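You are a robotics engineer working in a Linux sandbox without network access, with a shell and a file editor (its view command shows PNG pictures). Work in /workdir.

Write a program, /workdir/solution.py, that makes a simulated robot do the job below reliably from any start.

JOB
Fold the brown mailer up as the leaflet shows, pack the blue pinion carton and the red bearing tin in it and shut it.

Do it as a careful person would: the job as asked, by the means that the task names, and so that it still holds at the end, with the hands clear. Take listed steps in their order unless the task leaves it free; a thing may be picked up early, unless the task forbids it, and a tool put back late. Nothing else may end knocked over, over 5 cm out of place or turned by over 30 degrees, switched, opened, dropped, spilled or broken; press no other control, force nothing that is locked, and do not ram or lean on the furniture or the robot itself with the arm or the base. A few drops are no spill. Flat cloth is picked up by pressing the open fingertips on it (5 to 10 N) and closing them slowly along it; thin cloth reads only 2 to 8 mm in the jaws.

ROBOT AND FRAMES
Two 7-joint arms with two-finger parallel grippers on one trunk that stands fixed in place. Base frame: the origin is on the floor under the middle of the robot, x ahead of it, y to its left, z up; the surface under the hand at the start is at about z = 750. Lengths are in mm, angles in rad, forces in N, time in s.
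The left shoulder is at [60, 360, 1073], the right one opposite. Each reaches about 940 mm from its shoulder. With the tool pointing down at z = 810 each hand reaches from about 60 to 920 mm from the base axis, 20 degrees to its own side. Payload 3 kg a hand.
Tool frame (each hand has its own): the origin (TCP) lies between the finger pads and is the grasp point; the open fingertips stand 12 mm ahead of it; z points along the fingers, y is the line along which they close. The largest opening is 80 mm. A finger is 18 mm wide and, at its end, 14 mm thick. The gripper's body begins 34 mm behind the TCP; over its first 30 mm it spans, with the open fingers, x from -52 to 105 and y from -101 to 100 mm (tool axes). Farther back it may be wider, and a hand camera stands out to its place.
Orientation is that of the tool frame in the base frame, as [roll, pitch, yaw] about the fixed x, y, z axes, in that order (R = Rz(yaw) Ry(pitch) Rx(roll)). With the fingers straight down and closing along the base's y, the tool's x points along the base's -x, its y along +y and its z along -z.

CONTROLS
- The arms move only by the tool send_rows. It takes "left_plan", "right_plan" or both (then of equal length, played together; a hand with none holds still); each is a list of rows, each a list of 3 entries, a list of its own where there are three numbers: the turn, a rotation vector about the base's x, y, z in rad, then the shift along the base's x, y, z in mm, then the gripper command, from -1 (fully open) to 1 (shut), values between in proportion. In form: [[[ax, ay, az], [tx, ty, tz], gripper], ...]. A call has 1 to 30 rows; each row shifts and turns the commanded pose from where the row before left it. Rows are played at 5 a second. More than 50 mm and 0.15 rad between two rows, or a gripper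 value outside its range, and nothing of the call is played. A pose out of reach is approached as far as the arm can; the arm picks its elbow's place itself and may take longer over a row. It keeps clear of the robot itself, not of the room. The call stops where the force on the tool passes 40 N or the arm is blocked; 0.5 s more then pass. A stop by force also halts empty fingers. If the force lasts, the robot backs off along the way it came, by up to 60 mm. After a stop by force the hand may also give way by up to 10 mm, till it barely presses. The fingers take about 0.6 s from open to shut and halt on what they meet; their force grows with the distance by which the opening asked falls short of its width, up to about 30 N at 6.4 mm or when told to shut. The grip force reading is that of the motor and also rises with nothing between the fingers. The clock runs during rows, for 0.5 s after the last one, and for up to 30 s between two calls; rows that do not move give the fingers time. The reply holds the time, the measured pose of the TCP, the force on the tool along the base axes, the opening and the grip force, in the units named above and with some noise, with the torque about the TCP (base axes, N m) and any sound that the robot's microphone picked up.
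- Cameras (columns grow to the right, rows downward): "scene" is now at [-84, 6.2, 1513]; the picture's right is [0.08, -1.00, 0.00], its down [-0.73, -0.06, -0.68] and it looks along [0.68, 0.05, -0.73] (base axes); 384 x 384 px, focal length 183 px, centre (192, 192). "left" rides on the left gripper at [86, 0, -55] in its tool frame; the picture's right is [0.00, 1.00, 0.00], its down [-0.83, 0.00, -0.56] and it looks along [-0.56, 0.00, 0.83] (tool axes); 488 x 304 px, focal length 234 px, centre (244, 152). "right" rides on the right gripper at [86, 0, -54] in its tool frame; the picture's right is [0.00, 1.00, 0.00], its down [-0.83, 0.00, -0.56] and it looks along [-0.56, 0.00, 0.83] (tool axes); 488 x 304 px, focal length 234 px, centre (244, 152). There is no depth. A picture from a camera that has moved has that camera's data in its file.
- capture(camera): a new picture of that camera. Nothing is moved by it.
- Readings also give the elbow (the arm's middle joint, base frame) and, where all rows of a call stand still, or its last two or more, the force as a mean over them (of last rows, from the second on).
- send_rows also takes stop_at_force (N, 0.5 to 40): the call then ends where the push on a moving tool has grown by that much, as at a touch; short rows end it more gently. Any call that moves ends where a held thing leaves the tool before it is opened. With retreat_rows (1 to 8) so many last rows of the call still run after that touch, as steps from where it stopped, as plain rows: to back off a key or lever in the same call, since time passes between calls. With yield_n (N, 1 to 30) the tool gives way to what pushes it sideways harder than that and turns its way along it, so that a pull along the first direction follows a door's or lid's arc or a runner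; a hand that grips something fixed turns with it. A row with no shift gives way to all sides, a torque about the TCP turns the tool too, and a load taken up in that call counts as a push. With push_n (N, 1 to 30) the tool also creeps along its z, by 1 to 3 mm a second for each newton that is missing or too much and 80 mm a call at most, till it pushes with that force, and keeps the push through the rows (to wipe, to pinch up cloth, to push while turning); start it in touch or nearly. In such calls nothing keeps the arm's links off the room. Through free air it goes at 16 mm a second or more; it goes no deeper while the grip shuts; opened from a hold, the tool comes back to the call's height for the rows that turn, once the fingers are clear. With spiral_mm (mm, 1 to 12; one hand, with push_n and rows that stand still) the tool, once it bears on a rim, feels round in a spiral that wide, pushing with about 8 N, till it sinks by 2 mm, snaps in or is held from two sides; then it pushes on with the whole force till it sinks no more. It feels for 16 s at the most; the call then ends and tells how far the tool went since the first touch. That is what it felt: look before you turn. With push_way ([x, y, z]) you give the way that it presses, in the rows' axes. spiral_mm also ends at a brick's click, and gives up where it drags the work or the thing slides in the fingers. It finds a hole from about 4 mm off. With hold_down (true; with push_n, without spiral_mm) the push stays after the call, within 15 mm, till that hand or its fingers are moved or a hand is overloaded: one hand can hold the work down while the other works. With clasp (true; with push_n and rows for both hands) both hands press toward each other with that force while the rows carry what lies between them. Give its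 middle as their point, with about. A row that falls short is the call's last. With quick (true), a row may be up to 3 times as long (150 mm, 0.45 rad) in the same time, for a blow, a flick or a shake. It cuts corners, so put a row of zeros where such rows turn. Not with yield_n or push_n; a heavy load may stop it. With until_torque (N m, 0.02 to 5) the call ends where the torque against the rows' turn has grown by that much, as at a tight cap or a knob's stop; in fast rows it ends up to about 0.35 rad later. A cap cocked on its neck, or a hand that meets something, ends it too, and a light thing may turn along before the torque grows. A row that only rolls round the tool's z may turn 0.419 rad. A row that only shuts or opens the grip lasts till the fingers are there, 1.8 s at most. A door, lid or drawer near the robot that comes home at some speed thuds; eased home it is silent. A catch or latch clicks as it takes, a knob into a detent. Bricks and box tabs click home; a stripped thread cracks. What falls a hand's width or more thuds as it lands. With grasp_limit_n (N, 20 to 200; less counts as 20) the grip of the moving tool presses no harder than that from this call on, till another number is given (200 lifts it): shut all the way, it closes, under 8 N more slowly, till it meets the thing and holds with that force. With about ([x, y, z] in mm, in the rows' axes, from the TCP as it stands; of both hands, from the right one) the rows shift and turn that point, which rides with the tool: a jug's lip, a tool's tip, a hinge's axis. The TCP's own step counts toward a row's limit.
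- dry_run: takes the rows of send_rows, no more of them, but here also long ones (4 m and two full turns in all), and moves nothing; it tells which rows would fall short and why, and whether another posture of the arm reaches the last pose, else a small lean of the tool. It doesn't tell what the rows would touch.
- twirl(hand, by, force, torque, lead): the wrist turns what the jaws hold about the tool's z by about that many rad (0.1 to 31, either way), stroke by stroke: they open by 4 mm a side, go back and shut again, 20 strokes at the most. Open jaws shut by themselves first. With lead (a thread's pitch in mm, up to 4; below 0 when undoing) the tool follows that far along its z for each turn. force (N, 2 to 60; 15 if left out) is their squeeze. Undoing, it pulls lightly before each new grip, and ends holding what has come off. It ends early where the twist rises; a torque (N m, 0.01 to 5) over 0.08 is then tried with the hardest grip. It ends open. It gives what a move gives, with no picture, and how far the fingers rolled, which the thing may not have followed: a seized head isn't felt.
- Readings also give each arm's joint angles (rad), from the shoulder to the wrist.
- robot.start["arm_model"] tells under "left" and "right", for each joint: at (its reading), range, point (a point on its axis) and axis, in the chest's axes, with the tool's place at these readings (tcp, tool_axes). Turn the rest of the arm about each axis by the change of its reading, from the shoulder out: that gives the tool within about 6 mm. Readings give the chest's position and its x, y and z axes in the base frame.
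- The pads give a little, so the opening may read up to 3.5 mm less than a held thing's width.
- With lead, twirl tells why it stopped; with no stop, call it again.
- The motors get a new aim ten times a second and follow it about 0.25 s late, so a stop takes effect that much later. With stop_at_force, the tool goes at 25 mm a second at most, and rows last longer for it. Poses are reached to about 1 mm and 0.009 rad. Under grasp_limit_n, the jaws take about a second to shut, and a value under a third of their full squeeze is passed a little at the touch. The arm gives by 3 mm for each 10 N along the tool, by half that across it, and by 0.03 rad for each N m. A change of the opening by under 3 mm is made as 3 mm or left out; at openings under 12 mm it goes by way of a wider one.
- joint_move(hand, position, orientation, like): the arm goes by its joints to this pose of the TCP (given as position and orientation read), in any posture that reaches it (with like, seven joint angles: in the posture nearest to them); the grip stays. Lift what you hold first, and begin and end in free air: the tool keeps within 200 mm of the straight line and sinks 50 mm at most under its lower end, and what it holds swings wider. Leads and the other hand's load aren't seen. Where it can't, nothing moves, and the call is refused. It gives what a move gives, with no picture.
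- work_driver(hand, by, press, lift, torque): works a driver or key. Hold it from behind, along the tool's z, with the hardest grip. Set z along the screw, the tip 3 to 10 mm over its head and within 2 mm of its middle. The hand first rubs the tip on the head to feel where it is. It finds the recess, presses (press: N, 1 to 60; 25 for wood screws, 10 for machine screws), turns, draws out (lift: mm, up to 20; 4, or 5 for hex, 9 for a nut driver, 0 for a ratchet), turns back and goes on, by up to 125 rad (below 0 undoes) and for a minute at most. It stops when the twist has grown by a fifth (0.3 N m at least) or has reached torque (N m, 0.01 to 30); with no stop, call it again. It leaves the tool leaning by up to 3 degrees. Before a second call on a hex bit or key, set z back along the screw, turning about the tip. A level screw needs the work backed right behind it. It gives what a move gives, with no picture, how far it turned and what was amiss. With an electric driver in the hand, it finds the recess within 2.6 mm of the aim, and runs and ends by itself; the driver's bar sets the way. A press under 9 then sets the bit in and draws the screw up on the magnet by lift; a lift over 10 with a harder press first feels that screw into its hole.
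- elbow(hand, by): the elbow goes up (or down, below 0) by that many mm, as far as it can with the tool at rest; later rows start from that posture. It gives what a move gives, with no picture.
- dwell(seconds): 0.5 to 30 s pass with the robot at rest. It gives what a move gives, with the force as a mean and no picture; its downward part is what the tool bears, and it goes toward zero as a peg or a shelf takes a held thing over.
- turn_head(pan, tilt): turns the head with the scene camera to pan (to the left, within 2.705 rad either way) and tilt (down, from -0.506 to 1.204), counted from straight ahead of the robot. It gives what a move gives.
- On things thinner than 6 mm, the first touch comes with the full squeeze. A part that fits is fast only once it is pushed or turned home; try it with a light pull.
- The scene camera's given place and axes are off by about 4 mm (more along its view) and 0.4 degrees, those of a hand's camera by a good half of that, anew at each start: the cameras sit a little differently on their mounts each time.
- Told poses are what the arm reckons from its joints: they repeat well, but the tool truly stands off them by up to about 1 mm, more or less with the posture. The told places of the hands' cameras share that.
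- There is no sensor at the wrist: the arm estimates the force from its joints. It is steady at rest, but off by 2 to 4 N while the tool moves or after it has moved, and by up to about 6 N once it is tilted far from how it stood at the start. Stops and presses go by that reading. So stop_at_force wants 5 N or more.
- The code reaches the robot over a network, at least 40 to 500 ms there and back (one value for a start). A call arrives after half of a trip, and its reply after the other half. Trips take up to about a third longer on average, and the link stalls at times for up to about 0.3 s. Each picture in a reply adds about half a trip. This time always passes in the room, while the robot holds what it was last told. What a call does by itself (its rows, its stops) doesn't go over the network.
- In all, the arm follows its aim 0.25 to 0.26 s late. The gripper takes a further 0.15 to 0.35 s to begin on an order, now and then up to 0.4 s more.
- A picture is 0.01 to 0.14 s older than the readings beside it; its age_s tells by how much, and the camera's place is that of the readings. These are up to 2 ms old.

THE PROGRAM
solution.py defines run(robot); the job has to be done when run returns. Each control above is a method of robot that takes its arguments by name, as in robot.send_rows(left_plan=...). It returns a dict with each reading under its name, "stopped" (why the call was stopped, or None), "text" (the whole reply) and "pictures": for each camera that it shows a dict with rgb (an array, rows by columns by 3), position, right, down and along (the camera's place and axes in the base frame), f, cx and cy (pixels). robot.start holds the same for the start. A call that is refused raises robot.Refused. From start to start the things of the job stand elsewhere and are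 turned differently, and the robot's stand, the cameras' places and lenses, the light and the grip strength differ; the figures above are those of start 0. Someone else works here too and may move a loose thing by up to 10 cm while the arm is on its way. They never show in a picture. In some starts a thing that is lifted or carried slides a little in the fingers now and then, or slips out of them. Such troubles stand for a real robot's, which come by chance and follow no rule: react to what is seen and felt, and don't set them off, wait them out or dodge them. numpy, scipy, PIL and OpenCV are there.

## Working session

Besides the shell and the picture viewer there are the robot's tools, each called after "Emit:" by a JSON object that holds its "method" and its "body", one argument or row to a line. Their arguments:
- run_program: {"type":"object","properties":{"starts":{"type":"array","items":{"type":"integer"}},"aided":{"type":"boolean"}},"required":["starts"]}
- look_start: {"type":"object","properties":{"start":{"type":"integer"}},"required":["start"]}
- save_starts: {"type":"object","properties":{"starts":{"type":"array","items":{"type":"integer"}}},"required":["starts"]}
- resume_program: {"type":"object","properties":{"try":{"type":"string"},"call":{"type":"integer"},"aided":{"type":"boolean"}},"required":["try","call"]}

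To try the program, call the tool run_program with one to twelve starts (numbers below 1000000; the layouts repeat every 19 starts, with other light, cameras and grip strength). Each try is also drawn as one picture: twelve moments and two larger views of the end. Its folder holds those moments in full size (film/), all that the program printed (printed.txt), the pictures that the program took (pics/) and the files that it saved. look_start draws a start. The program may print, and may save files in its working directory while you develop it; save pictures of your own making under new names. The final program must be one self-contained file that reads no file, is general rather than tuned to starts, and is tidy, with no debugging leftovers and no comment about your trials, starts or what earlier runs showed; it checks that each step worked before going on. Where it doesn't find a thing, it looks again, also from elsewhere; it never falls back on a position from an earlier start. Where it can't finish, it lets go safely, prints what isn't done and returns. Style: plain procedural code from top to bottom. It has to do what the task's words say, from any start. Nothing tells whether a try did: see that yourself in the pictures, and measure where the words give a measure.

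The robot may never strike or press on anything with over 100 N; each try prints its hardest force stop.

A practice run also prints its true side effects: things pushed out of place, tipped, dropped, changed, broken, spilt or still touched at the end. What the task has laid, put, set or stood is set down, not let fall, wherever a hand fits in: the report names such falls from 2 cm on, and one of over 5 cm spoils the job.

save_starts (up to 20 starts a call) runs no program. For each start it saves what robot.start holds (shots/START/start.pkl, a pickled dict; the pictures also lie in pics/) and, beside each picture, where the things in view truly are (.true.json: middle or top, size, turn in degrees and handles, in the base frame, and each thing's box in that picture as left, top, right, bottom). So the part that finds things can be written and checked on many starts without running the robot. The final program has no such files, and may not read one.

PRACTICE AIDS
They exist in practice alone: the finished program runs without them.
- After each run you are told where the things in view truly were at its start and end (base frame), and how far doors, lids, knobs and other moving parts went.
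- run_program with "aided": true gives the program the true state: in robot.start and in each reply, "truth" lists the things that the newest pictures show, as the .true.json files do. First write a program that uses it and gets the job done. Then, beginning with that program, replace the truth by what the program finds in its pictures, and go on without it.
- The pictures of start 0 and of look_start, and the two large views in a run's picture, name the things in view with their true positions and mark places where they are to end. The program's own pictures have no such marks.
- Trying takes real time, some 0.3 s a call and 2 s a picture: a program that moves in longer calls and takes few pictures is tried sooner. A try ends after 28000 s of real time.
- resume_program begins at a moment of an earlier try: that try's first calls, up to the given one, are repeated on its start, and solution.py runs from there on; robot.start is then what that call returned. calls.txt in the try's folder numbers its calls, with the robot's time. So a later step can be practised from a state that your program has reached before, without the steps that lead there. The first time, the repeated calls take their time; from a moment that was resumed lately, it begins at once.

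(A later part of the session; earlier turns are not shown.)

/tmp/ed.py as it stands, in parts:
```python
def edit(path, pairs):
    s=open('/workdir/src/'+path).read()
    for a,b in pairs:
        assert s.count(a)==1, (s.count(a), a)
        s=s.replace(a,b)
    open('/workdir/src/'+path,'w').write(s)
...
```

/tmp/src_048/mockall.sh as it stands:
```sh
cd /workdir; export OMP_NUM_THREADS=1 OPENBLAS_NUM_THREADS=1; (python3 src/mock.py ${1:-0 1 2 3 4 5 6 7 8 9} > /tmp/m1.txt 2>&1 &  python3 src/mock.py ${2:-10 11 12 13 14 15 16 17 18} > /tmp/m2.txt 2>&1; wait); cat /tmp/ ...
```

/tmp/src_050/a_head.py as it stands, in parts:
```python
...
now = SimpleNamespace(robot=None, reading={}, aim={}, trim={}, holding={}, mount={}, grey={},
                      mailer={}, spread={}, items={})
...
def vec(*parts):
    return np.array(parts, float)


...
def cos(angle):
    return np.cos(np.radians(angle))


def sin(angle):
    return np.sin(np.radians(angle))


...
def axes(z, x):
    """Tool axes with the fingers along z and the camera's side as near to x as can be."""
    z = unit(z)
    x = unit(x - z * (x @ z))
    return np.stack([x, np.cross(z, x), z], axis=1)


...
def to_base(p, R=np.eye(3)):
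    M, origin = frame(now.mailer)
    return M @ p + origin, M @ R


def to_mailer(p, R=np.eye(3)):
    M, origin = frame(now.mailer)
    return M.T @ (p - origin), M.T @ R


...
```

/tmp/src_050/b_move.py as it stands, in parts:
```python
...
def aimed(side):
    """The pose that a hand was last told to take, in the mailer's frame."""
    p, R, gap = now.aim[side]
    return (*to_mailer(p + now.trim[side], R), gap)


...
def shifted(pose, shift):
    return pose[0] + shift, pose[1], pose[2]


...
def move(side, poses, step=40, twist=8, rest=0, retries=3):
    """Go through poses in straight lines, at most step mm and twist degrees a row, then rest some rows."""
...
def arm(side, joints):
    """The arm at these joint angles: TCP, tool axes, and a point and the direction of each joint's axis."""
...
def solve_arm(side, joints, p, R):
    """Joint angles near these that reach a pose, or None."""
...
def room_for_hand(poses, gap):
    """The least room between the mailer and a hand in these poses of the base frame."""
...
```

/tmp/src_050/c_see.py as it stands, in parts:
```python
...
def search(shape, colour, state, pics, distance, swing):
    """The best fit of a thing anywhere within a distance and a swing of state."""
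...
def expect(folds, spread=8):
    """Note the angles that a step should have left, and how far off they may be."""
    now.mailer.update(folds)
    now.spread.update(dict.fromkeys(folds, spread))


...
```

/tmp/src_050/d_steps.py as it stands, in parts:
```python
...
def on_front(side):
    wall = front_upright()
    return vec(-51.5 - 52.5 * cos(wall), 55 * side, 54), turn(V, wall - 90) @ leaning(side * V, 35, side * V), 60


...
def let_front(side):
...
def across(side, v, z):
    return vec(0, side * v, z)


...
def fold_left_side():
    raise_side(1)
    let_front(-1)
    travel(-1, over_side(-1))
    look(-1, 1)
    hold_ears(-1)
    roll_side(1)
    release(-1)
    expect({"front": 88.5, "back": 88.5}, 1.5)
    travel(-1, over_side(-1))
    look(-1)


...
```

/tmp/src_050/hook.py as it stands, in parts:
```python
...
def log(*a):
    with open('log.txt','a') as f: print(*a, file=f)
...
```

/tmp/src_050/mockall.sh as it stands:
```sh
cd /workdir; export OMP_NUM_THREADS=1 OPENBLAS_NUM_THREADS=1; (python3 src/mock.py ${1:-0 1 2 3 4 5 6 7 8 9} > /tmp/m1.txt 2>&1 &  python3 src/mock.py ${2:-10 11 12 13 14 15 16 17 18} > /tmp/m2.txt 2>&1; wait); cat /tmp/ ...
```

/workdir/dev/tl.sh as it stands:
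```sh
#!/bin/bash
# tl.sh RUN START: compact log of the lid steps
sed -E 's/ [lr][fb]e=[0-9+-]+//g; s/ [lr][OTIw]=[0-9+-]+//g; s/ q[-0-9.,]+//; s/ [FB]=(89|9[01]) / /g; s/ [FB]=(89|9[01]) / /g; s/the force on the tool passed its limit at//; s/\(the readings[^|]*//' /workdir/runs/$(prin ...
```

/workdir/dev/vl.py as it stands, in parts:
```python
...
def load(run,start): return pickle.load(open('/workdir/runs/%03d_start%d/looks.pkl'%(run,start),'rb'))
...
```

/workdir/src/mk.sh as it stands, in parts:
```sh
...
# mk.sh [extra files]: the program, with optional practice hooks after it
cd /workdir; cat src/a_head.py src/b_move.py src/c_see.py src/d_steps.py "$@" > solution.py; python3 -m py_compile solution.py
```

View /workdir/runs/051_start113/film.png

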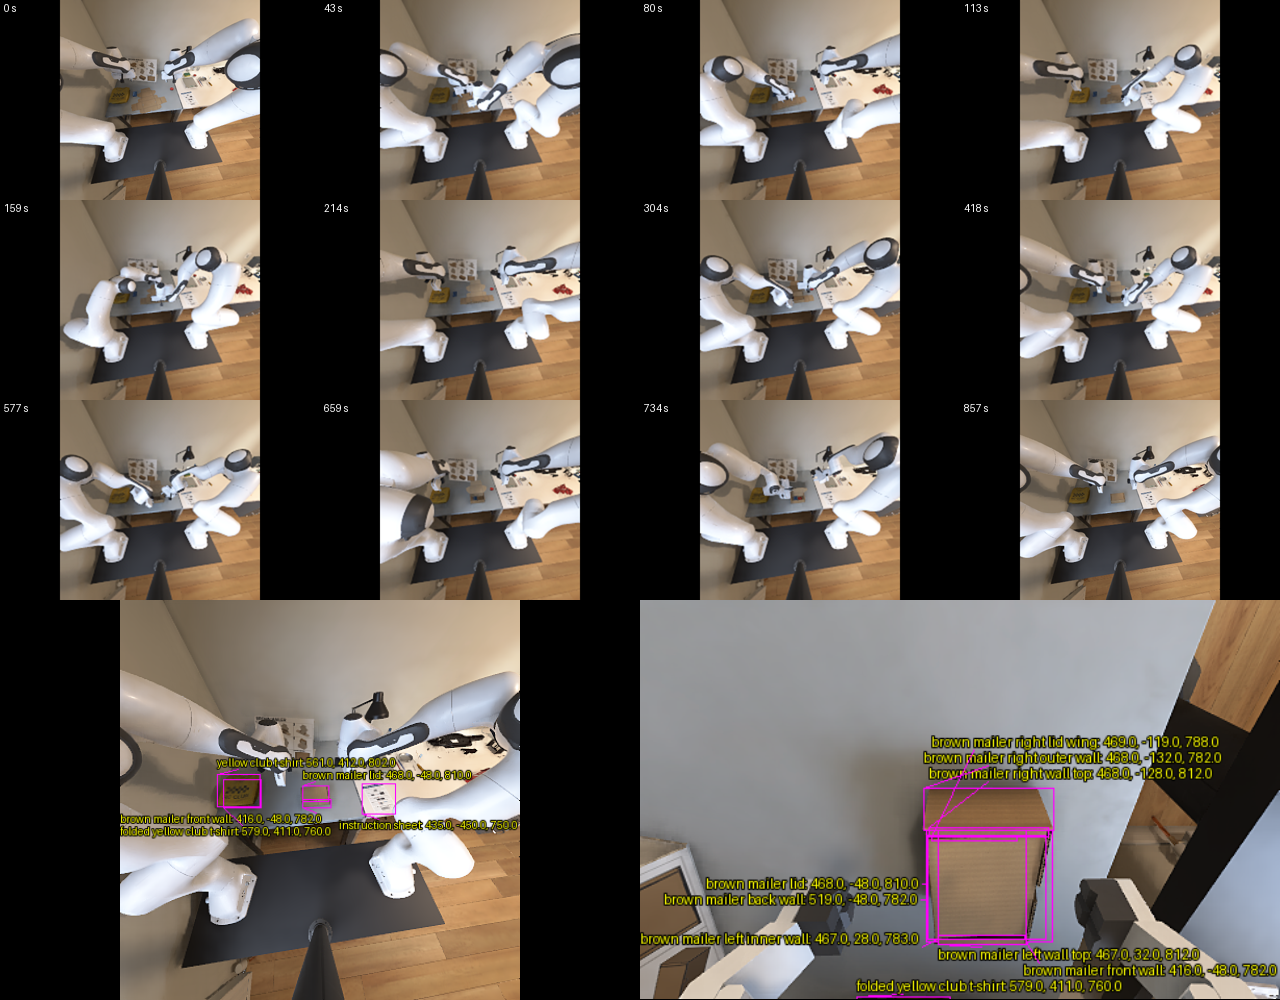

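```bash
cd /workdir; W=150 dev/tl.sh 51 111 | sed -n '/== 10/,/== 11/p' | grep -v SHIFT; echo; W=150 dev/tl.sh 51 110 | sed -n '/== 10/,/== 11/p' | grep -v SHIFT | head -32
```

```text
== 10 folding the lid's flaps call 382 t=657
385 LOOK fold_lid_flaps l 0.2s d(-1.2 -0.7 -0.3)n9 F=89+0 B=89+1 L=-46-3 t=21+2 moved 0.7
387 approach t=668 r p[-52. -70. 144.] F[-1.  1. -0.] g60 | L=-46 | [2. 1. 1.] y1 t0
388 LOOK approach l 0.2s d(-0.6 -0.0 -0.2)n9 F=89+0 B=89+1 L=-46-3 moved 0.9
389 take_front t=669 r p[-52. -56.  53.] F[-1.  1.  1.] g60 | | [1. 0. 1.] y0 t0
390 take_front t=673 r p[-52. -55.  54.] F[-0.  0.  0.] g3 | | [0. 0. 2.] y0 t0
391 hold_front t=674 r p[-52. -55.  54.] F[-1.  1. 10.] g3 | | [0. 0. 2.] y0 t0
392 LOOK fold_lid_flaps l 0.1s d(-0.3 0.2 -0.2)n9 F=90+0 B=89+1 L=-46-3 moved 0.8
394 take_tuck t=680 l p[157. 124. 197.] F[ 2. -1. -4.] g50 H9 | t=21 | [ 1. -0.  2.] y0 t0
395 take_tuck t=681 l p[140.  55. 160.] F[ 3. -1. -1.] g50 H10 | L=-46 t=21 | [ 1. -0.  2.] y0 t0
396 take_tuck t=684 l p[139.  55. 160.] F[ 2. -1. -2.] g3 H9 | L=-46 t=22 | [ 1. -0.  1.] y0 t0
397 take_tuck t=687 l p[ 99.  56. 151.] F[ 1. -2.  1.] g3 H8 | L=-46 t=99 | [ 1. -0.  1.] y0 t0
398 take_tuck t=689 l p[ 87.  55. 180.] F[ 0. -1. -5.] g3 H10 | L=-32 t=55 | [ 1. -0.  2.] y0 t1
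399 take_tuck t=692 l p[ 21.  56. 186.] F[6. 2. 0.] g3 H9 | L=3 t=43 | [ 1. -0.  2.] y0 t1
400 hold_lid t=694 l p[ 21.  56. 184.] F[ 1.  1. 10.] g3 H11 | L=5 t=43 | [ 1. -0.  1.] y0 t0
401 let_front t=695 r p[-51. -55.  54.] F[ 0. -1.  0.] g3 H10 | L=5 t=43 | [ 1. -0.  2.] y0 t0
402 let_front t=697 r p[-52. -55.  54.] F[-1.  1.  0.] g40 H10 | L=5 t=43 | [ 1. -0.  1.] y0 t0
403 let_front t=698 r p[-52. -86. 144.] F[0. 1. 0.] g40 H7 | L=5 t=43 | [ 2. -1.  1.] y1 t0
404 fold_wing t=700 r p[-52. -85. 231.] F[-1.  0. -0.] g40 H8 | L=5 t=43 | [ 2. -1.  1.] y1 t0
406 fold_wing t=705 r p[ 107. -200.  161.] F[0. 2. 2.] g55 H2 | L=3 t=48 | [17. -5.  2.] y18 t0
408 LOOK fold_wing rs 1.3s d(1.6 -1.8 0.0)n9 F=89+0 B=90-0 L=3+0 t=48-1 moved 37.8
409 fold_wing t=709 r p[ 107. -131.  121.] F[-0.  1.  2.] g55 H4 | L=3 t=47 | [-1.  3.  2.] y0 t0
410 fold_wing t=712 r p[ 49. -90. 120.] F[ 0. -3. -1.] g55 H2 | L=19 t=27 | [17.  9.  4.] y-13 t2
411 fold_wing t=714 r p[ 46. -76. 120.] F[-3. -5.  0.] g43 H3 | L=20 t=27 | [19. 13.  5.] y-13 t2
412 fold_wing t=716 r p[ 45. -67. 120.] F[-4. -2. -1.] g33 H1 | L=21 t=25 | [23. 10.  4.] y-12 t2
413 fold_wing t=717 r p[ 45. -63. 120.] F[-4. -2. -1.] g24 H-1 | L=22 t=25 | [26. 10.  5.] y-10 t2
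414 fold_wing t=718 r p[ 47. -60. 122.] F[-2. -2.  3.] g7 H-1 | L=9 t=40 | [11.  6.  2.] y-3 t0
415 fold_wing.W t=721 H1 | L=12 t=36 | [13.  6.  3.] y-5 t1
416 fold_wing t=724 r p[  50. -103.  121.] F[-1.  3. -0.] g55 H2 | L=18 t=29 | [19.  8.  4.] y-8 t2
417 fold_wing t=726 r p[  50. -173.  181.] F[-1.  2.  2.] g55 H1 | L=19 t=28 | [20.  7.  4.] y-9 t2
419 LOOK fold_wing rs 1.6s d(1.3 -0.5 0.1)n10 F=90-0 B=91-1 L=19-1 t=28+14 moved 30.5
421 take_tuck t=732 r p[ -43. -124.  193.] F[-1.  1.  2.] g50 H1 | L=21 t=25 | [1. 2. 5.] y-1 t2
422 take_tuck t=733 r p[ -9. -55. 174.] F[-2.  1.  2.] g50 H0 | L=22 t=25 | [2. 3. 5.] y-2 t2
423 take_tuck t=736 r p[ -9. -55. 173.] F[-1.  2.  2.] g5 H-2 | L=22 t=28 | [2. 3. 5.] y-2 t2
424 hold_lid t=738 r p[ -9. -55. 172.] F[-4.  0. 13.] g5 H-5 | L=25 t=28 | [3. 4. 7.] y-2 t3
425 let_tuck t=739 l p[ -7.  52. 183.] F[  2.  -4. -12.] g4 H13 | L=24 t=27 | [ 6. 10.  8.] y-3 t5
426 let_tuck t=742 l p[ -7.  52. 183.] F[-1. -2. -3.] g50 H5 | L=20 t=41 | [-2. -2.  2.] y-0 t0
427 let_tuck t=743 l p[-27. 134. 217.] F[-0. -3. -3.] g50 H4 | L=20 t=41 | [-2. -3.  1.] y-0 t0
429 fold_wing t=747 l p[107. 201. 161.] F[ 1. -3. -1.] g55 H5 | L=20 t=41 | [-2. -3.  2.] y-0 t0
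430 LOOK fold_wing l 0.1s d(-0.7 -0.8 -0.6)n9 F=90+0 B=90-0 L=20+1 t=41-3 moved 5.5
431 fold_wing t=749 l p[107. 130. 121.] F[ 1. -2. -4.] g55 H5 | L=20 t=41 | [1. 1. 2.] y1 t0
432 fold_wing t=752 l p[ 49.  89. 120.] F[-0.  6. -6.] g55 H6 | L=20 t=41 | [ 2. -1.  2.] y-0 t0
433 fold_wing t=754 l p[ 46.  74. 120.] F[ 1.  4. -4.] g42 H3 | L=22 t=39 | [ 7. -5.  2.] y-1 t0
434 fold_wing t=756 l p[ 45.  66. 120.] F[ 1.  2. -4.] g33 H2 | L=23 t=38 | [ 9. -4.  2.] y-2 t0
435 fold_wing t=757 l p[ 45.  62. 120.] F[-1.  2. -2.] g24 H2 | L=23 t=38 | [10. -3.  2.] y-3 t0
436 fold_wing t=758 l p[ 46.  59. 120.] F[-3.  2. -4.] g16 H2 | L=24 t=36 | [16. -5.  3.] y-4 t1
437 fold_wing.W t=761 H2 | L=24 t=36 | [16. -5.  3.] y-4 t1
438 fold_wing t=764 l p[ 49. 103. 121.] F[ 1. -3. -2.] g55 H2 | L=24 t=36 | [12. -4.  3.] y-4 t1
439 fold_wing t=766 l p[ 50. 173. 181.] F[ 2. -3. -2.] g55 H2 | L=24 t=36 | [12. -4.  3.] y-3 t1
440 LOOK fold_wing l 0.2s d(-0.7 -1.4 -0.7)n9 F=90+0 B=91-0 L=24+0 t=36+1 moved 16.7
441 let_tuck t=767 r p[-13. -48. 173.] F[-2.  2.  0.] g3 | L=20 t=39 | [-2. -1.  4.] y1 t2
442 let_tuck t=770 r p[-13. -48. 173.] F[-2.  1.  1.] g50 | L=6 t=42 | [-7. -0.  1.] y0 t0
443 let_tuck t=771 r p[ -45. -129.  196.] F[-0.  3.  1.] g50 | L=6 t=42 | [-7. -0.  1.] y0 t0
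445 see_open_lid t=775 l p[ 20. 190. 260.] F[ 1.  1. -2.] g80 | L=6 t=42 | [-7. -0.  1.] y0 t0
447 see_open_lid t=780 r p[  20. -190.  260.] F[-1. -0.  0.] g80 | L=6 t=42 | [-7. -0.  1.] y0 t0
449 LOOK see_open_lid lr 0.4s d(-0.3 -0.4 0.2)n12 F=90+0 B=91-1 L=6+1 t=42-1 moved 8.0
== 11 shutting the lid call 449 t=780

== 10 folding the lid's flaps call 384 t=725
387 LOOK fold_lid_flaps l 0.1s d(1.7 0.8 0.7)n9 F=89+0 B=89+1 L=-46-0 t=21+3 moved 0.9
389 approach t=735 r p[-52. -70. 144.] F[ 2. -1. -1.] g60 | L=-46 | [-1. -1.  1.] y-1 t0
390 LOOK approach l 0.2s d(1.4 0.7 0.7)n11 F=89+0 B=89+1 L=-46-1 moved 0.4
391 take_front t=737 r p[-53. -55.  54.] F[1. 1. 1.] g60 | | [-1. -1.  1.] y-1 t0
392 take_front t=740 r p[-52. -55.  54.] F[-1. -1.  2.] g3 | | [-1. -1.  2.] y0 t0
393 hold_front t=741 r p[-52. -55.  54.] F[-2. -1. 12.] g3 | | [-1. -1.  1.] y0 t0
394 LOOK fold_lid_flaps l 0.1s d(1.3 1.1 0.8)n9 F=90+0 B=89+0 L=-46-0 moved 1.9
396 take_tuck t=748 l p[154. 125. 199.] F[1. 1. 2.] g50 H12 | t=21 | [-2. -1.  2.] y-1 t0
397 take_tuck t=750 l p[139.  54. 162.] F[0. 2. 3.] g50 H13 | L=-46 t=21 | [-2. -1.  2.] y-1 t0
398 take_tuck t=753 l p[137.  55. 163.] F[-1.  2.  3.] g3 H12 | L=-46 t=23 | [-1. -1.  2.] y-1 t0
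399 take_tuck t=756 l p[ 98.  55. 152.] F[0. 1. 2.] g3 H12 | L=-45 t=99 | [-1. -1.  1.] y-1 t0
400 take_tuck t=758 l p[ 88.  55. 180.] F[1. 2. 0.] g3 H12 | L=-32 t=56 | [-1. -1.  2.] y-1 t1
401 take_tuck t=762 l p[ 21.  56. 186.] F[3. 6. 3.] g3 H12 | t=44 | [-1. -1.  2.] y-1 t0
402 hold_lid t=764 l p[ 22.  56. 185.] F[ 1.  8. 13.] g3 H11 | t=46 | [-1. -1.  1.] y-1 t0
403 let_front t=764 r p[-53. -55.  54.] F[ 2. -1.  2.] g3 H13 | t=46 | [-1. -1.  1.] y-1 t0
404 let_front t=767 r p[-53. -54.  54.] F[ 0. -0. -1.] g40 H13 | t=46 | [-1. -1.  1.] y-1 t0
405 let_front t=768 r p[-53. -85. 144.] F[ 1.  0. -2.] g40 H12 | t=47 | [-1. -2.  1.] y-1 t0
406 fold_wing t=769 r p[-54. -85. 190.] F[ 2. -2. -1.] g40 H12 | t=47 | [-1. -2.  1.] y-1 t0
408 fold_wing t=775 r p[ 107. -200.  161.] F[ 1. -0.  2.] g55 H12 | t=47 | [-1. -2.  1.] y-1 t0
409 LOOK fold_wing r 0.1s d(2.9 -3.3 0.5)n10 F=89+0 B=91-0 L=1+2 t=47-2 moved 6.2
410 fold_wing t=777 r p[ 107. -130.  121.] F[ 0. -1.  0.] g55 H13 | t=47 | [-3.  3.  1.] y-1 t0
411 fold_wing t=781 r p[ 50. -88. 121.] F[ 1. -2. -0.] g55 H13 | t=47 | [-3.  3.  1.] y-1 t0
412 fold_wing t=783 r p[ 46. -73. 121.] F[ 1. -4. -1.] g42 H12 | t=47 | [-3.  3.  2.] y-1 t0
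413 fold_wing t=784 r p[ 46. -67. 121.] F[-0. -2. -0.] g33 H13 | t=47 | [-3.  3.  1.] y0 t0
414 fold_wing t=786 r p[ 47. -63. 121.] F[-1. -2. -1.] g24 H13 | t=46 | [-2.  2.  1.] y0 t0
415 fold_wing t=787 r p[ 46. -59. 122.] F[-1. -2.  2.] g15 H12 | t=46 | [-1.  2.  2.] y0 t0
416 fold_wing.W t=790 H12 | t=46 | [-1.  2.  1.] y1 t0
417 fold_wing t=793 r p[  50. -103.  121.] F[-0.  1.  1.] g55 H13 | t=46 | [-1.  2.  1.] y1 t0
418 fold_wing t=795 r p[  50. -173.  181.] F[0. 1. 1.] g55 H13 | t=46 | [-1.  2.  1.] y0 t0
419 LOOK fold_wing r 0.2s d(2.4 -2.5 0.5)n9 F=89+0 B=91-0 t=46+2 moved 2.4
421 take_tuck t=800 r p[  -8. -124.  210.] F[3. 1. 0.] g50 H13 | t=46 | [-2.  3.  1.] y-1 t0
```

```bash
cd /workdir; grep -E '^(39[0-9]|40[0-8]) ' runs/051_start111/log.txt | cut -c1-230 | tail -14; echo; for s in 110 112 113 114 115 116 117; do sed -n '/== 10/,/== 11/p' runs/051_start$s/log.txt | grep -E 'approach.J|fold_wing(.J)? t=' | head -4 | cut -c1-130; echo; done; grep -n "^40[3-6]" runs/051_start111/calls.txt | cut -c1-400
```

```text
398 take_tuck t=689 l p[ 87.  55. 180.] F[ 0. -1. -5.] g3 H10 | F=90 B=91 L=-32 t=55 lfe=89 lT=92 lI=87 rbe=90 rT=93 rI=86 | [ 1. -0.  2.] y0 t1
399 take_tuck t=692 l p[ 21.  56. 186.] F[6. 2. 0.] g3 H9 | F=90 B=90 L=3 t=43 lfe=89 lT=92 lI=87 rbe=89 rT=93 rI=86 | [ 1. -0.  2.] y0 t1
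400 hold_lid t=694 l p[ 21.  56. 184.] F[ 1.  1. 10.] g3 H11 | F=89 B=90 L=5 t=43 lfe=89 lT=92 lI=87 rbe=89 rT=93 rI=86 | [ 1. -0.  1.] y0 t0
401 let_front t=695 r p[-51. -55.  54.] F[ 0. -1.  0.] g3 H10 | F=89 B=90 L=5 t=43 lfe=89 lT=92 lI=87 rbe=89 rT=93 rI=86 | [ 1. -0.  2.] y0 t0
402 let_front t=697 r p[-52. -55.  54.] F[-1.  1.  0.] g40 H10 | F=89 B=90 L=5 t=43 lfe=89 lT=92 lI=87 rbe=89 rT=93 rI=87 | [ 1. -0.  1.] y0 t0
403 SHIFT let_front red bearing tin [500. -69. 761.] [504. -72. 761.] 0
403 let_front t=698 r p[-52. -86. 144.] F[0. 1. 0.] g40 H7 | F=89 L=5 t=43 lbe=89 lO=90 lT=92 lI=87 rbe=89 rT=93 rI=87 | [ 2. -1.  1.] y1 t0
404 fold_wing t=700 r p[-52. -85. 231.] F[-1.  0. -0.] g40 H8 | F=89 B=90 L=5 t=43 lfe=89 lbe=89 lO=90 lT=92 lI=87 rT=93 | [ 2. -1.  1.] y1 t0
405 SHIFT fold_wing blue pinion carton [506. -17. 762.] [515. -22. 762.] 0
405 SHIFT fold_wing red bearing tin [504. -72. 761.] [531. -77. 761.] 0
405 SHIFT fold_wing brown mailer [501. -41. 751.] [516. -46. 752.] 0
405 fold_wing.J t=704 r p[ 107. -200.  230.] F[-1.  3.  2.] g40 H2 q-0.8,0.4,0.8,2.1,1.0,1.1,0.8 | F=89 B=90 L=2 t=48 lfe=89 lbe=89 lO=90 lT=92 lI=87 rT=93 | [17. -6.  2.] y18 t0
406 fold_wing t=705 r p[ 107. -200.  161.] F[0. 2. 2.] g55 H2 | F=89 B=90 L=3 t=48 lfe=89 lbe=89 lO=90 lT=92 lI=87 rT=93 | [17. -5.  2.] y18 t0
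408 LOOK fold_wing rs 1.3s d(1.6 -1.8 0.0)n9 F=89+0 B=90-0 L=3+0 t=48-1 lfe=89+1 lbe=89+1 lO=90-1 lT=92-2 lI=87+3 rT=93-3 moved 37.8

388 approach.J t=733 r p[-52. -70. 144.] F[ 2. -1. -1.] g80 q-0.5,0.4,1.2,2.5,0.6,0.2,-1.7 | F=89 B=89 L=-46 lbe=89 lO=90 lT=92 rf
406 fold_wing t=769 r p[-54. -85. 190.] F[ 2. -2. -1.] g40 H12 | B=91 t=47 lfe=89 lbe=90 lO=90 lT=92 lI=87 rT=93 rI=87 | [-1. -2. 
407 fold_wing.J t=774 r p[ 107. -200.  190.] F[0. 1. 2.] g40 H13 q-0.7,0.6,0.9,2.1,1.0,0.9,0.9 | F=89 B=91 t=47 lfe=89 lbe=90 lO=9
408 fold_wing t=775 r p[ 107. -200.  161.] F[ 1. -0.  2.] g55 H12 | F=89 B=91 t=47 lfe=89 lbe=90 lO=90 lT=92 lI=87 rT=93 | [-1. -2

396 approach.J t=757 r p[-52. -70. 144.] F[-2. -2.  0.] g80 q-1.3,0.6,1.5,2.8,-0.1,0.1,-1.2 | F=89 B=89 L=-47 lbe=89 lO=90 lT=92 r
414 fold_wing t=794 r p[-53. -85. 230.] F[-2. -1. -2.] g40 H12 | F=89 B=90 L=2 t=45 lfe=89 lbe=89 lO=90 lT=92 lI=87 rT=92 | [1. 0.
415 fold_wing.J t=798 r p[ 108. -201.  230.] F[-3. -3.  0.] g40 H12 q-0.9,0.3,0.8,2.2,1.0,1.2,0.8 | F=89 B=90 L=2 t=45 lfe=89 lbe=
416 fold_wing t=799 r p[ 107. -200.  161.] F[-2. -3. -1.] g55 H14 | F=89 B=90 L=2 t=45 lfe=89 lbe=89 lO=90 lT=92 lI=87 rT=92 | [1.

404 approach.J t=697 r p[-53. -70. 144.] F[ 0. -2.  2.] g80 q-1.2,0.6,1.5,2.8,-0.1,0.1,-1.2 | F=89 B=89 L=-46 lbe=89 lO=90 lT=93 r
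422 fold_wing t=731 r p[-51. -85. 230.] F[ 1. -1.  2.] g40 H9 | F=89 B=90 L=5 t=42 lfe=89 lbe=89 lO=90 lT=92 lI=87 rT=93 | [3. 0. 
423 fold_wing.J t=734 r p[ 107. -200.  230.] F[ 0. -2.  3.] g40 H9 q-0.9,0.3,0.8,2.3,1.1,1.2,0.8 | F=89 B=90 L=5 t=43 lfe=89 lbe=8
424 fold_wing t=737 r p[ 108. -201.  161.] F[ 0. -1.  4.] g55 H9 | F=89 B=90 L=5 t=43 lfe=89 lbe=89 lO=90 lT=92 lI=87 rT=93 | [3. 

380 approach.J t=649 r p[-52. -70. 144.] F[ 1. -2. -2.] g80 q-1.2,0.6,1.5,2.8,-0.1,0.1,-1.2 | F=90 B=89 L=-47 lbe=89 lO=90 lT=93 r
398 fold_wing t=682 r p[-54. -86. 231.] F[-0.  1. -2.] g40 H13 | F=89 B=91 t=45 lfe=89 lbe=90 lO=90 lT=92 lI=87 rT=93 | [-1. -0.  
399 fold_wing.J t=685 r p[ 107. -200.  230.] F[ 1.  1. -2.] g40 H14 q-0.9,0.3,0.8,2.2,1.1,1.2,0.8 | F=89 B=91 t=45 lfe=89 lbe=90 l
400 fold_wing t=686 r p[ 107. -201.  161.] F[-0.  0. -4.] g55 H15 | F=89 B=91 t=45 lfe=89 lbe=90 lO=90 lT=92 lI=87 rT=93 | [-1. -0

387 approach.J t=717 r p[-52. -69. 144.] F[-2.  1. -2.] g80 q-0.9,0.7,1.3,2.6,-0.4,0.1,-0.9 | F=90 B=89 L=-47 lbe=89 lO=90 lT=92 r
405 fold_wing t=752 r p[-54. -85. 190.] F[-1.  1. -5.] g40 H10 | B=91 t=45 lfe=89 lbe=90 lO=90 lT=92 lI=87 rT=93 rI=87 | [-1. -1. 
406 fold_wing.J t=755 r p[ 107. -201.  190.] F[-5.  3. -6.] g40 H10 q-0.9,0.7,1.0,2.1,0.9,0.8,0.9 | F=89 B=91 t=45 lfe=89 lbe=90 l
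407 fold_wing t=756 r p[ 106. -200.  161.] F[-4.  3. -4.] g55 H10 | F=89 B=91 t=45 lfe=89 lbe=90 lO=90 lT=92 lI=87 rT=93 | [-1. -1

412 approach.J t=690 r p[-52. -70. 144.] F[ 2. -3. -1.] g80 q-1.1,0.6,1.4,2.7,0.0,0.2,-1.3 | F=90 B=89 L=-46 lbe=89 lO=90 lT=93 rf
430 fold_wing t=724 r p[-54. -85. 231.] F[ 3. -3. -2.] g40 H7 | F=89 B=90 L=2 t=44 lfe=89 lbe=89 lO=90 lT=92 lI=87 rT=93 | [-0. -1
431 fold_wing.J t=727 r p[ 108. -200.  230.] F[ 4. -4. -1.] g40 H8 q-0.8,0.4,0.7,2.1,1.0,1.2,0.8 | F=89 B=90 L=2 t=44 lfe=89 lbe=8
432 fold_wing t=728 r p[ 107. -200.  160.] F[ 4. -5. -2.] g55 H9 | F=89 B=90 L=2 t=44 lfe=89 lbe=89 lO=90 lT=92 lI=87 rT=93 | [-0.

402 approach.J t=755 r p[-52. -70. 144.] F[ 3. -3.  2.] g80 q-1.2,0.6,1.5,2.8,-0.1,0.1,-1.2 | F=90 B=89 L=-47 lbe=89 lO=90 lT=92 r
420 fold_wing t=790 r p[-52. -86. 231.] F[ 1. -2.  1.] g40 H13 | F=89 B=90 L=3 t=44 lfe=89 lbe=89 lO=90 lT=92 lI=87 rT=93 | [ 1. -
421 fold_wing.J t=794 r p[ 107. -201.  230.] F[ 3. -5.  2.] g40 H14 q-0.9,0.3,0.8,2.2,1.1,1.2,0.8 | F=89 B=90 L=3 t=44 lfe=89 lbe=
422 fold_wing t=796 r p[ 107. -201.  160.] F[ 0. -3.  4.] g55 H15 | F=90 B=90 L=3 t=44 lfe=89 lbe=89 lO=90 lT=92 lI=87 rT=93 | [ 1

403:403 698.2 s send_rows
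404:404 699.6 s send_rows
405:405 703.5 s joint_move
406:406 705.1 s send_rows
```

```bash
cd /workdir; cat src/mock.py | head -90; grep -E '^386 ' runs/051_start111/log.txt | cut -c1-130; ls runs/051_start111 | head -30; ls shots | head -30
```

```text
import pickle,json,sys,os,traceback,numpy as np
sys.path[:0]=['/workdir','/workdir/dev']; os.chdir('/workdir')
from arm import Arm,gap as armgap
from lay import L
exec(''.join(open('/workdir/src/%s.py'%n).read() for n in('a_head','b_move','c_see','d_steps')))
G={}; exec('import numpy as np\nA=lambda *x: np.array(x,float)\n'+open('/workdir/dev/geo.py').read().split('def settle')[0],G)
PAR=(43,85,80,45,55)
class Robot:
    class Refused(Exception): pass
    def __init__(s,n):
        s.start=pickle.load(open('/workdir/shots/%d/start.pkl'%n,'rb')); s.L=L[n]
        s.r=dict(s.start); s.r['stopped']=None; s.r['text']=''; s.n=0; s.arm={h:Arm(s.start,h) for h in('left','right')}; s.w={}
        c=s.L['blue pinion carton']['centre']; sh=s.L.get('folded yellow club t-shirt'); s.shirt=sh['centre'] if sh else [c[0],411,0]
    def rep(s,dt): s.r=dict(s.r); s.r['left_elbow']=arm(1,s.arm['left'].q)[2][3]; s.r['clock']+=dt; s.n+=1; return s.r
    def note(s,what,val,lim):
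        if val<lim:
            who=[f.name for f in traceback.extract_stack() if f.name not in('play','send','elbow','spare_elbow','swing','<genexpr>','move','grip','lift','travel','wait','<lambda>','note','check','call','send_rows','joint_move')][-1]
            s.w[who,what]=min(val,s.w.get((who,what),1e9))
    def check(s,h,p,R,g):
        a=s.arm[h]; s.note(h[0]+'reach',-a.ik(p,R,20)*300,-1.5)
        m=np.minimum(a.q-a.rng[:,0],a.rng[:,1]-a.q); s.note(h[0]+'j%d'%(m.argmin()+1),m.min()*100,4)
        s.note('arms',armgap(s.arm['left'],s.arm['right'],PAR),48)
        o='left' if h=='right' else 'right'; po=np.array(s.r[o+'_position'])
        if np.linalg.norm(po-p)<330: s.note('hands',G['clearance']((p,R,g),(po,Rotation.from_euler('xyz',s.r[o+'_orientation']).as_matrix(),1-s.r[o+'_finger_gap']/40)),10)
        pts=G['handpts'](p,R,g); s.note('table',pts[:len(G['BODY']),2].min()-750,5)
        if h=='left':
            s.note('wall',535-a.spheres(PAR)[0][:,[1,3]].sum(1).max(),55)
            d=np.abs(pts-[s.shirt[0],s.shirt[1],750])-[110,122,52]; s.note('shirt',d.max(1).min(),3)
        s.note('leaflet',s.shirt[0]+275-(pts[:,0]-.25*(pts[:,2]-750)).max(),0)
    def send_rows(s,**k):
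        s.r=dict(s.r); (key,pl),=k.items(); h=key[:-5]; assert 1<=len(pl)<=30; json.dumps(pl)
        p=np.array(s.r[h+'_position']); R=Rotation.from_euler('xyz',s.r[h+'_orientation']); acc=0
        for i,(a,t,g) in enumerate(pl):
            assert np.linalg.norm(a)<=.15 and np.linalg.norm(t)<=50 and -1<=g<=1,(a,t,g)
            p=p+t; R=Rotation.from_rotvec(a)*R; acc+=np.linalg.norm(t)+100*np.linalg.norm(a)
            if acc>35 or (i==len(pl)-1 and acc>4): s.check(h,p,R.as_matrix(),g); acc=0
        s.r[h+'_joint angles']=list(s.arm[h].q); s.r[h+'_position']=list(p); s.r[h+'_orientation']=list(R.as_euler('xyz')); s.r[h+'_finger_gap']=40*(1-g); s.r['text']='click'
        return s.rep(.8+.2*len(pl))
    def joint_move(s,hand,position,orientation,like):
        s.r=dict(s.r); a=s.arm[hand]; q0=a.q.copy(); g=1-s.r[hand+'_finger_gap']/40
        s.note(hand[0]+'Jdev',-np.linalg.norm(a.fk((q0+like)/2)[0]-(np.array(s.r[hand+'_position'])+position)/2),-70)
        for k in(.25,.5,.75,1):
            a.q=q0+k*(np.array(like)-q0); p,R=a.fk(a.q)[:2]
            if k==1: p,R=np.array(position),Rotation.from_euler('xyz',orientation).as_matrix()
            s.check(hand,p,R,g)
            if now.mailer.get('front',0)>30:
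                pts=G['handpts'](p,R,g); d=99
                for part,(Q,t) in zip(MAILER.values(),placed(MAILER,now.mailer)): d=min(d,(((pts-t)@Q)@part.planes[:,:3].T-part.planes[:,3]).max(1).min())
                s.note('Jbox',d,12)
        s.r[hand+'_joint angles']=list(a.q); s.r[hand+'_position']=position; s.r[hand+'_orientation']=orientation
        return s.rep(3)
    def elbow(s,hand,by):
        s.r=dict(s.r); a=s.arm[hand]; p,R=a.fk(a.q)[:2]; z0=arm(1,a.q)[2][3]; s.note('elbowcall',-1,0)
        for _ in range(60):
            tcp,tool,pts,d=arm(1,a.q); N=np.linalg.svd(np.vstack([np.cross(d,tcp-pts).T/300,d.T]))[2][-1]
            q=max((a.q+k*.04*N for k in(-1,1)),key=lambda q:arm(1,q)[2][3,2])
            if arm(1,q)[2][3,2]<=pts[3,2] or pts[3,2]>z0[2]+by: break
            a.q=np.clip(q,*a.rng.T); a.ik(p,R,5)
        s.r[hand+'_joint angles']=list(a.q); return s.rep(2)
    def capture(s,camera): return s.rep(.6)
    def dwell(s,seconds): return s.rep(seconds)
def look(*a,**k): return 0
def slipped(side): return 0
def _unused(*a): return 1
def stands_out(*a): return 1
def glance(side,panel,*a): now.mailer[panel]=25; return 25
def find_packed(side): travel(side, over_side(side, 0, -16, 190)); return True
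_op=opening
def opening(side): return _op(side) if _op(side)>1 else 48
def pictures(*a): return [None]
def agreement(*a): return 1,99
def search(shape,colour,state,*a):
    t=now.robot.L[{'brown':'brown mailer','blue':'blue pinion carton','red':'red bearing tin'}[colour]]
    if state.get('z',0)>30: return state
    return {**state,'x':t['centre'][0],'y':t['centre'][1],'yaw':t['yaw']+90*(colour=='brown')}
def refine(shape,colour,state,*a,**k): return state
def develop(*a): return None
for n in map(int,sys.argv[1:] or [5]):
    r=Robot(n); now.mailer={}; now.holding={}; now.items={}; print=lambda *a:'Trouble' in a[0] and sys.stdout.write(a[0][:90]); run(r); del print
    print(n,'calls',r.n,'time %.0f'%r.r['clock'],'at %.0f %.0f'%(now.mailer['x'],now.mailer['y']),' '.join('%s:%s=%.0f'%(*k,v) for k,v in r.w.items())); sys.stdout.flush()
386 approach.J t=666 r p[-52. -70. 145.] F[-1.  1. -0.] g80 q-1.1,0.7,1.3,2.7,-0.5,0.2,-0.9 | F=89 B=89 L=-46 lbe=89 lO=90 lT=93 r
calls.txt
film
film.png
log.txt
looks.pkl
pics
printed.txt
solution.py
state10_382.pkl
state11_449.pkl
state1_21.pkl
state2_52.pkl
state3_75.pkl
state4_137.pkl
state5_162.pkl
state6_185.pkl
state7_266.pkl
state8_334.pkl
state9_358.pkl
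0
1
10
11
12
13
14
15
16
17
18
2
3
4
5
6
7
8
9
```

```bash
cd /workdir; cat > /tmp/j1.py <<'E'
import pickle,sys,numpy as np
np.set_printoptions(precision=2,suppress=True,linewidth=200)
exec(''.join(open('/workdir/src/%s.py'%n).read() for n in('a_head','b_move','c_see','d_steps')))
now.robot=SimpleNamespace(start=pickle.load(open('/workdir/shots/16/start.pkl','rb')))
vars(now).update(pickle.load(open('/workdir/runs/051_start111/state10_382.pkl','rb')))
now.mailer.update(lid=1,tuck=44,back=90.5)
def go(q0,q1,z):
    q=vec(*q0)
    p,R,_=on_front(-1)
    for pp in (vec(-52,-70,144),p,vec(-52,-85,144),vec(-52,-85,z)): q=solve_arm(-1,q,*to_base(pp,R))
    out=-V; R2=axes(-cos(22) * out - sin(22) * Z, Z)
    qq=solve_arm(-1,vec(*q1),*to_base(vec(107,-200,z),R2))
    print(q,qq)
    for k in np.linspace(0,1,21):
        pose=arm(-1,q+k*(qq-q))[:2]; pm,Rm=to_mailer(*pose)
        print('%.2f'%k,pm.round(),Rm[:,2],Rm[:,1],'%.0f'%room_for_hand([pose],40))
go((-1.1,0.7,1.3,2.7,-0.5,0.2,-0.9),(-0.8,0.4,0.8,2.1,1.0,1.1,0.8),230)
E
python3 /tmp/j1.py
```

```text
[-1.45  0.78  1.74  2.68 -0.45  0.45 -0.91] [-0.83  0.4   0.79  2.14  1.05  1.13  0.82]
0.00 [-52. -85. 229.] [ 0.01  0.57 -0.82] [-1.   -0.   -0.01] 32
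0.05 [-47. -93. 216.] [-0.04  0.57 -0.82] [-0.98  0.12  0.13] 25
0.10 [ -42. -100.  204.] [-0.08  0.56 -0.82] [-0.94  0.24  0.26] 32
0.15 [ -38. -107.  192.] [-0.12  0.56 -0.82] [-0.86  0.35  0.37] 47
0.20 [ -34. -115.  182.] [-0.16  0.56 -0.81] [-0.75  0.46  0.47] 45
0.25 [ -30. -122.  174.] [-0.19  0.57 -0.8 ] [-0.63  0.55  0.55] 45
0.30 [ -26. -129.  167.] [-0.22  0.58 -0.78] [-0.48  0.63  0.61] 51
0.35 [ -22. -135.  161.] [-0.25  0.6  -0.76] [-0.33  0.69  0.65] 54
0.40 [ -17. -141.  157.] [-0.26  0.62 -0.74] [-0.17  0.73  0.67] 48
0.45 [ -12. -147.  154.] [-0.28  0.64 -0.72] [-0.    0.75  0.67] 45
0.50 [  -5. -152.  153.] [-0.28  0.67 -0.69] [0.16 0.74 0.65] 45
0.55 [   2. -158.  153.] [-0.28  0.69 -0.67] [0.32 0.72 0.62] 37
0.60 [  10. -162.  155.] [-0.27  0.72 -0.64] [0.46 0.68 0.57] 30
0.65 [  19. -167.  159.] [-0.26  0.75 -0.61] [0.59 0.62 0.52] 29
0.70 [  29. -172.  164.] [-0.23  0.78 -0.58] [0.7  0.55 0.45] 35
0.75 [  40. -176.  170.] [-0.21  0.81 -0.55] [0.8  0.46 0.38] 46
0.80 [  52. -181.  179.] [-0.17  0.84 -0.52] [0.87 0.37 0.31] 58
0.85 [  65. -185.  189.] [-0.13  0.86 -0.49] [0.93 0.28 0.23] 68
0.90 [  78. -190.  201.] [-0.09  0.89 -0.45] [0.97 0.18 0.16] 78
0.95 [  92. -195.  215.] [-0.05  0.91 -0.41] [0.99 0.09 0.08] 89
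1.00 [ 107. -200.  231.] [ 0.    0.93 -0.37] [ 1. -0.  0.] 104
```

```bash
cd /workdir; cat > dev/jshift.py <<'E'
import glob,re,sys,collections
import numpy as np
cnt=collections.Counter()
for f in sorted(sum([glob.glob('runs/%03d_start*/log.txt'%int(r)) for r in sys.argv[1:]],[])):
    last=None
    for l in open(f):
        m=re.search(r'\| \[\s*(-?\d+)\.\s*(-?\d+)\.\s*(-?\d+)\.\] y(-?\d+) t',l)
        if 'LOOK' in l or l.startswith('=='): last=None; continue
        if not m: continue
        cur=np.array([float(x) for x in m.groups()]); w=l.split()[1]
        if last is not None and w.split('.')[0] not in('slide',) and (np.linalg.norm((cur-last)[:2])>4.5 or abs(cur[3]-last[3])>2.5):
            print(f.split('/')[1],l.split()[0],w,cur-last); cnt[w]+=1
        last=cur
print(cnt)
E
python3 dev/jshift.py 46 48 49 51 | grep -v start111 | cut -c1-300
```

```text
046_start21 38 pry [5. 1. 0. 1.]
046_start21 468 shut_lid [-7. -2.  0. -4.]
046_start29 299 let_front [ 3. -4. -1. -3.]
046_start30 405 take_tuck [ 0. -5.  2.  0.]
046_start30 414 fold_wing [-8. -2.  0.  0.]
046_start30 417 fold_wing [ 5.  1.  0. -1.]
048_start53 485 shut_lid [6. 0. 0. 2.]
049_start103 331 roll_side [ 1. -5.  1.  0.]
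049_start106 456 shut_lid [-4. -1.  0. -3.]
049_start96 467 shut_lid [19. -2.  0.  2.]
049_start96 500 shut_lid [ 8. -2.  0.  5.]
049_start96 503 shut_lid [7. 0. 0. 4.]
049_start96 531 shut_lid [ 8. -1.  0.  5.]
049_start96 534 shut_lid [7. 0. 0. 4.]
Counter({'shut_lid': 8, 'fold_wing': 8, 'let_tuck': 3, 'pry': 1, 'let_front': 1, 'take_tuck': 1, 'roll_side': 1, 'fold_wing.J': 1})
```

```bash
cd /workdir; cat /tmp/ed.py; python3 - <<'E'
exec(open('/tmp/ed.py').read())
edit('src/d_steps.py',[("""    let_front(-1)
    expect({"front": 89, "back": 90.5}, 0.5)
""","""    let_front(-1)
    move(-1, [shifted(aimed(-1), across(-1, 90, 40))])
    expect({"front": 89, "back": 90.5}, 0.5)
""")])
E
src/mockall.sh "0 3 16" "6 15 2" "9 11 18" 2>&1 | cut -c1-400
```

```text
def edit(path, pairs):
    s=open('/workdir/src/'+path).read()
    for a,b in pairs:
        assert s.count(a)==1, (s.count(a), a)
        s=s.replace(a,b)
    open('/workdir/src/'+path,'w').write(s)
def block(path, first, last, new):
    s=open('/workdir/src/'+path).read(); a=s.index(first); b=s.index(last,a)
    open('/workdir/src/'+path,'w').write(s[:a]+new+s[b:])
0 at 463 -60 fold_front:arms=24 park:arms=37 approach:rJdev=-92 hold_floor:rJdev=-75 pry:elbowcall=-1 fold_wing:rJdev=-76
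3 at 468 -45 fold_front:arms=18 pry:arms=45 park:arms=11 fold_back:leaflet=-0 pry:shirt=-2 pick_up:shirt=-8 pick_up:elbowcall=-1 fold_wing:rJdev=-87
16 at 500 -40 hold_floor:arms=42 fold_front:arms=6 pry:elbowcall=-1 pry:arms=27 pick_up:shirt=-9 fold_wing:rJdev=-82
6 at 500 -50 fold_front:arms=24 pry:elbowcall=-1
15 at 500 50 fold_front:arms=18 pry:arms=45 park:arms=38 pry:elbowcall=-1 roll_side:elbowcall=-1 pick_up:shirt=2 park:rJdev=-73 fold_wing:wall=26
2 at 500 -50 fold_front:arms=41 pry:elbowcall=-1Traceback (most recent call last):
  File "<stdin>", line 2, in <module>
  File "<string>", line 2, in edit
FileNotFoundError: [Errno 2] No such file or directory: '/workdir/src/src/d_steps.py'
```

```bash
cd /workdir; python3 - <<'E'
exec(open('/tmp/ed.py').read())
edit('d_steps.py',[("""    let_front(-1)
    expect({"front": 89, "back": 90.5}, 0.5)
""","""    let_front(-1)
    move(-1, [shifted(aimed(-1), across(-1, 90, 40))])
    expect({"front": 89, "back": 90.5}, 0.5)
""")])
E
cat src/mockall.sh; src/mockall.sh "0 3 16" "6 15 2" 2>&1 | cut -c1-400; nproc
```

```text
cd /workdir; export OMP_NUM_THREADS=1 OPENBLAS_NUM_THREADS=1; (python3 src/mock.py ${1:-0 1 2 3 4 5 6 7 8 9} > /tmp/m1.txt 2>&1 &  python3 src/mock.py ${2:-10 11 12 13 14 15 16 17 18} > /tmp/m2.txt 2>&1; wait); cat /tmp/m1.txt /tmp/m2.txt | sed -E 's/calls [0-9]+ time [0-9]+ //' | cut -c1-420
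0 at 463 -60 fold_front:arms=24 park:arms=37 approach:rJdev=-92 hold_floor:rJdev=-75 pry:elbowcall=-1
3 at 468 -45 fold_front:arms=18 pry:arms=45 park:arms=11 fold_back:leaflet=-0 pry:shirt=-2 pick_up:shirt=-8 pick_up:elbowcall=-1
16 at 500 -40 hold_floor:arms=42 fold_front:arms=6 pry:elbowcall=-1 pry:arms=27 pick_up:shirt=-9
6 at 500 -50 fold_front:arms=24 pry:elbowcall=-1
15 at 500 50 fold_front:arms=18 pry:arms=45 park:arms=38 pry:elbowcall=-1 roll_side:elbowcall=-1 pick_up:shirt=2 park:rJdev=-73 fold_wing:wall=26
2 at 500 -50 fold_front:arms=41 pry:elbowcall=-1
2
```

```bash
cd /workdir; cat dev/vl.py | head -40; grep -c LOOK runs/05[01]_start*/log.txt runs/04[689]_start*/log.txt | tr '\n' ' ' | cut -c1-300; echo; grep -h 'LOOK' runs/05[1]_start*/log.txt runs/04[689]_start*/log.txt | awk '{print $3, $4}' | sort | uniq -c | awk 'length($3)>1 && $3!="lr" && $3!="rl"'
```

```text
"""offline vision helpers: load looks, draw overlays"""
import pickle,sys,os,numpy as np,cv2
os.chdir('/workdir')
exec(''.join(open('/workdir/src/%s.py'%n).read() for n in('a_head','b_move','c_see','d_steps')))
np.set_printoptions(precision=1,suppress=True,linewidth=220)
def load(run,start): return pickle.load(open('/workdir/runs/%03d_start%d/looks.pkl'%(run,start),'rb'))
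def pics_of(lk):
    now.mailer=dict(lk['before']); now.mount=dict(lk['mount']); now.grey=dict(lk['grey']); now.spread=dict(lk.get('spread',{})); out=[]
    for cam,shot,rd in lk['shots']:
        if not rd:
            rd={h+k:v for h in HAND.values() for k,v in(('_position',[0,0,0]),('_orientation',[0,0,0]),('_finger_gap',12))}
        now.reading=dict(rd); out.append(develop(cam,shot))
    return out
def draw(pic,shape,states,scale=2):
    im=cv2.resize(pic.rgb,None,fx=scale,fy=scale,interpolation=cv2.INTER_CUBIC).copy()
    m=cv2.resize(pic.clear,None,fx=scale,fy=scale)<.5; im[m]=(im[m]*.75+np.array([0,0,50])).astype(np.uint8)
    for st,col in zip(states,[(0,255,0),(255,0,255),(255,255,0)]):
        if st is None: continue
        l=outline(shape,st,pic)
        for p,f in zip(l.pixels,l.free):
            if abs(p).max()<3000: cv2.circle(im,tuple(np.int32((p+.5)*scale*8-4)),8 if f else 4,col,-1,cv2.LINE_AA,3)
    return im
def sheet(ims,cols,path='/tmp/v.png'):
    h=max(i.shape[0] for i in ims); w=max(i.shape[1] for i in ims); rows=-(-len(ims)//cols); S=np.zeros((rows*h,cols*w,3),np.uint8)
    for k,i in enumerate(ims): S[k//cols*h:k//cols*h+i.shape[0],k%cols*w:k%cols*w+i.shape[1]]=i
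    cv2.imwrite(path,S[...,::-1])
if __name__=='__main__':
    ims=[]; scale=float(os.environ.get('S',1.5))
    for a in sys.argv[1:]:
        run,start,n=map(int,a.split(':'))
        for lk in load(run,start):
            if lk['n']==n and lk['who'] not in('survey',):
                for pic in pics_of(lk)[:int(os.environ.get('K',2))]:
                    ims.append(draw(pic,MAILER,[lk['true'],lk['est']],scale) if lk['who']!='item' else draw(pic,ITEMS[lk["side"]].shape,[lk['est']],scale))
    sheet(ims,int(os.environ.get('C',2)))
runs/050_start96/log.txt:2 runs/051_start110/log.txt:40 runs/051_start111/log.txt:41 runs/051_start112/log.txt:40 runs/051_start113/log.txt:43 runs/051_start114/log.txt:40 runs/051_start115/log.txt:40 runs/051_start116/log.txt:40 runs/051_start117/log.txt:40 runs/046_start20/log.txt:40 runs/046_star

      2 fold_wing rs
      1 lift_lid lslr
```

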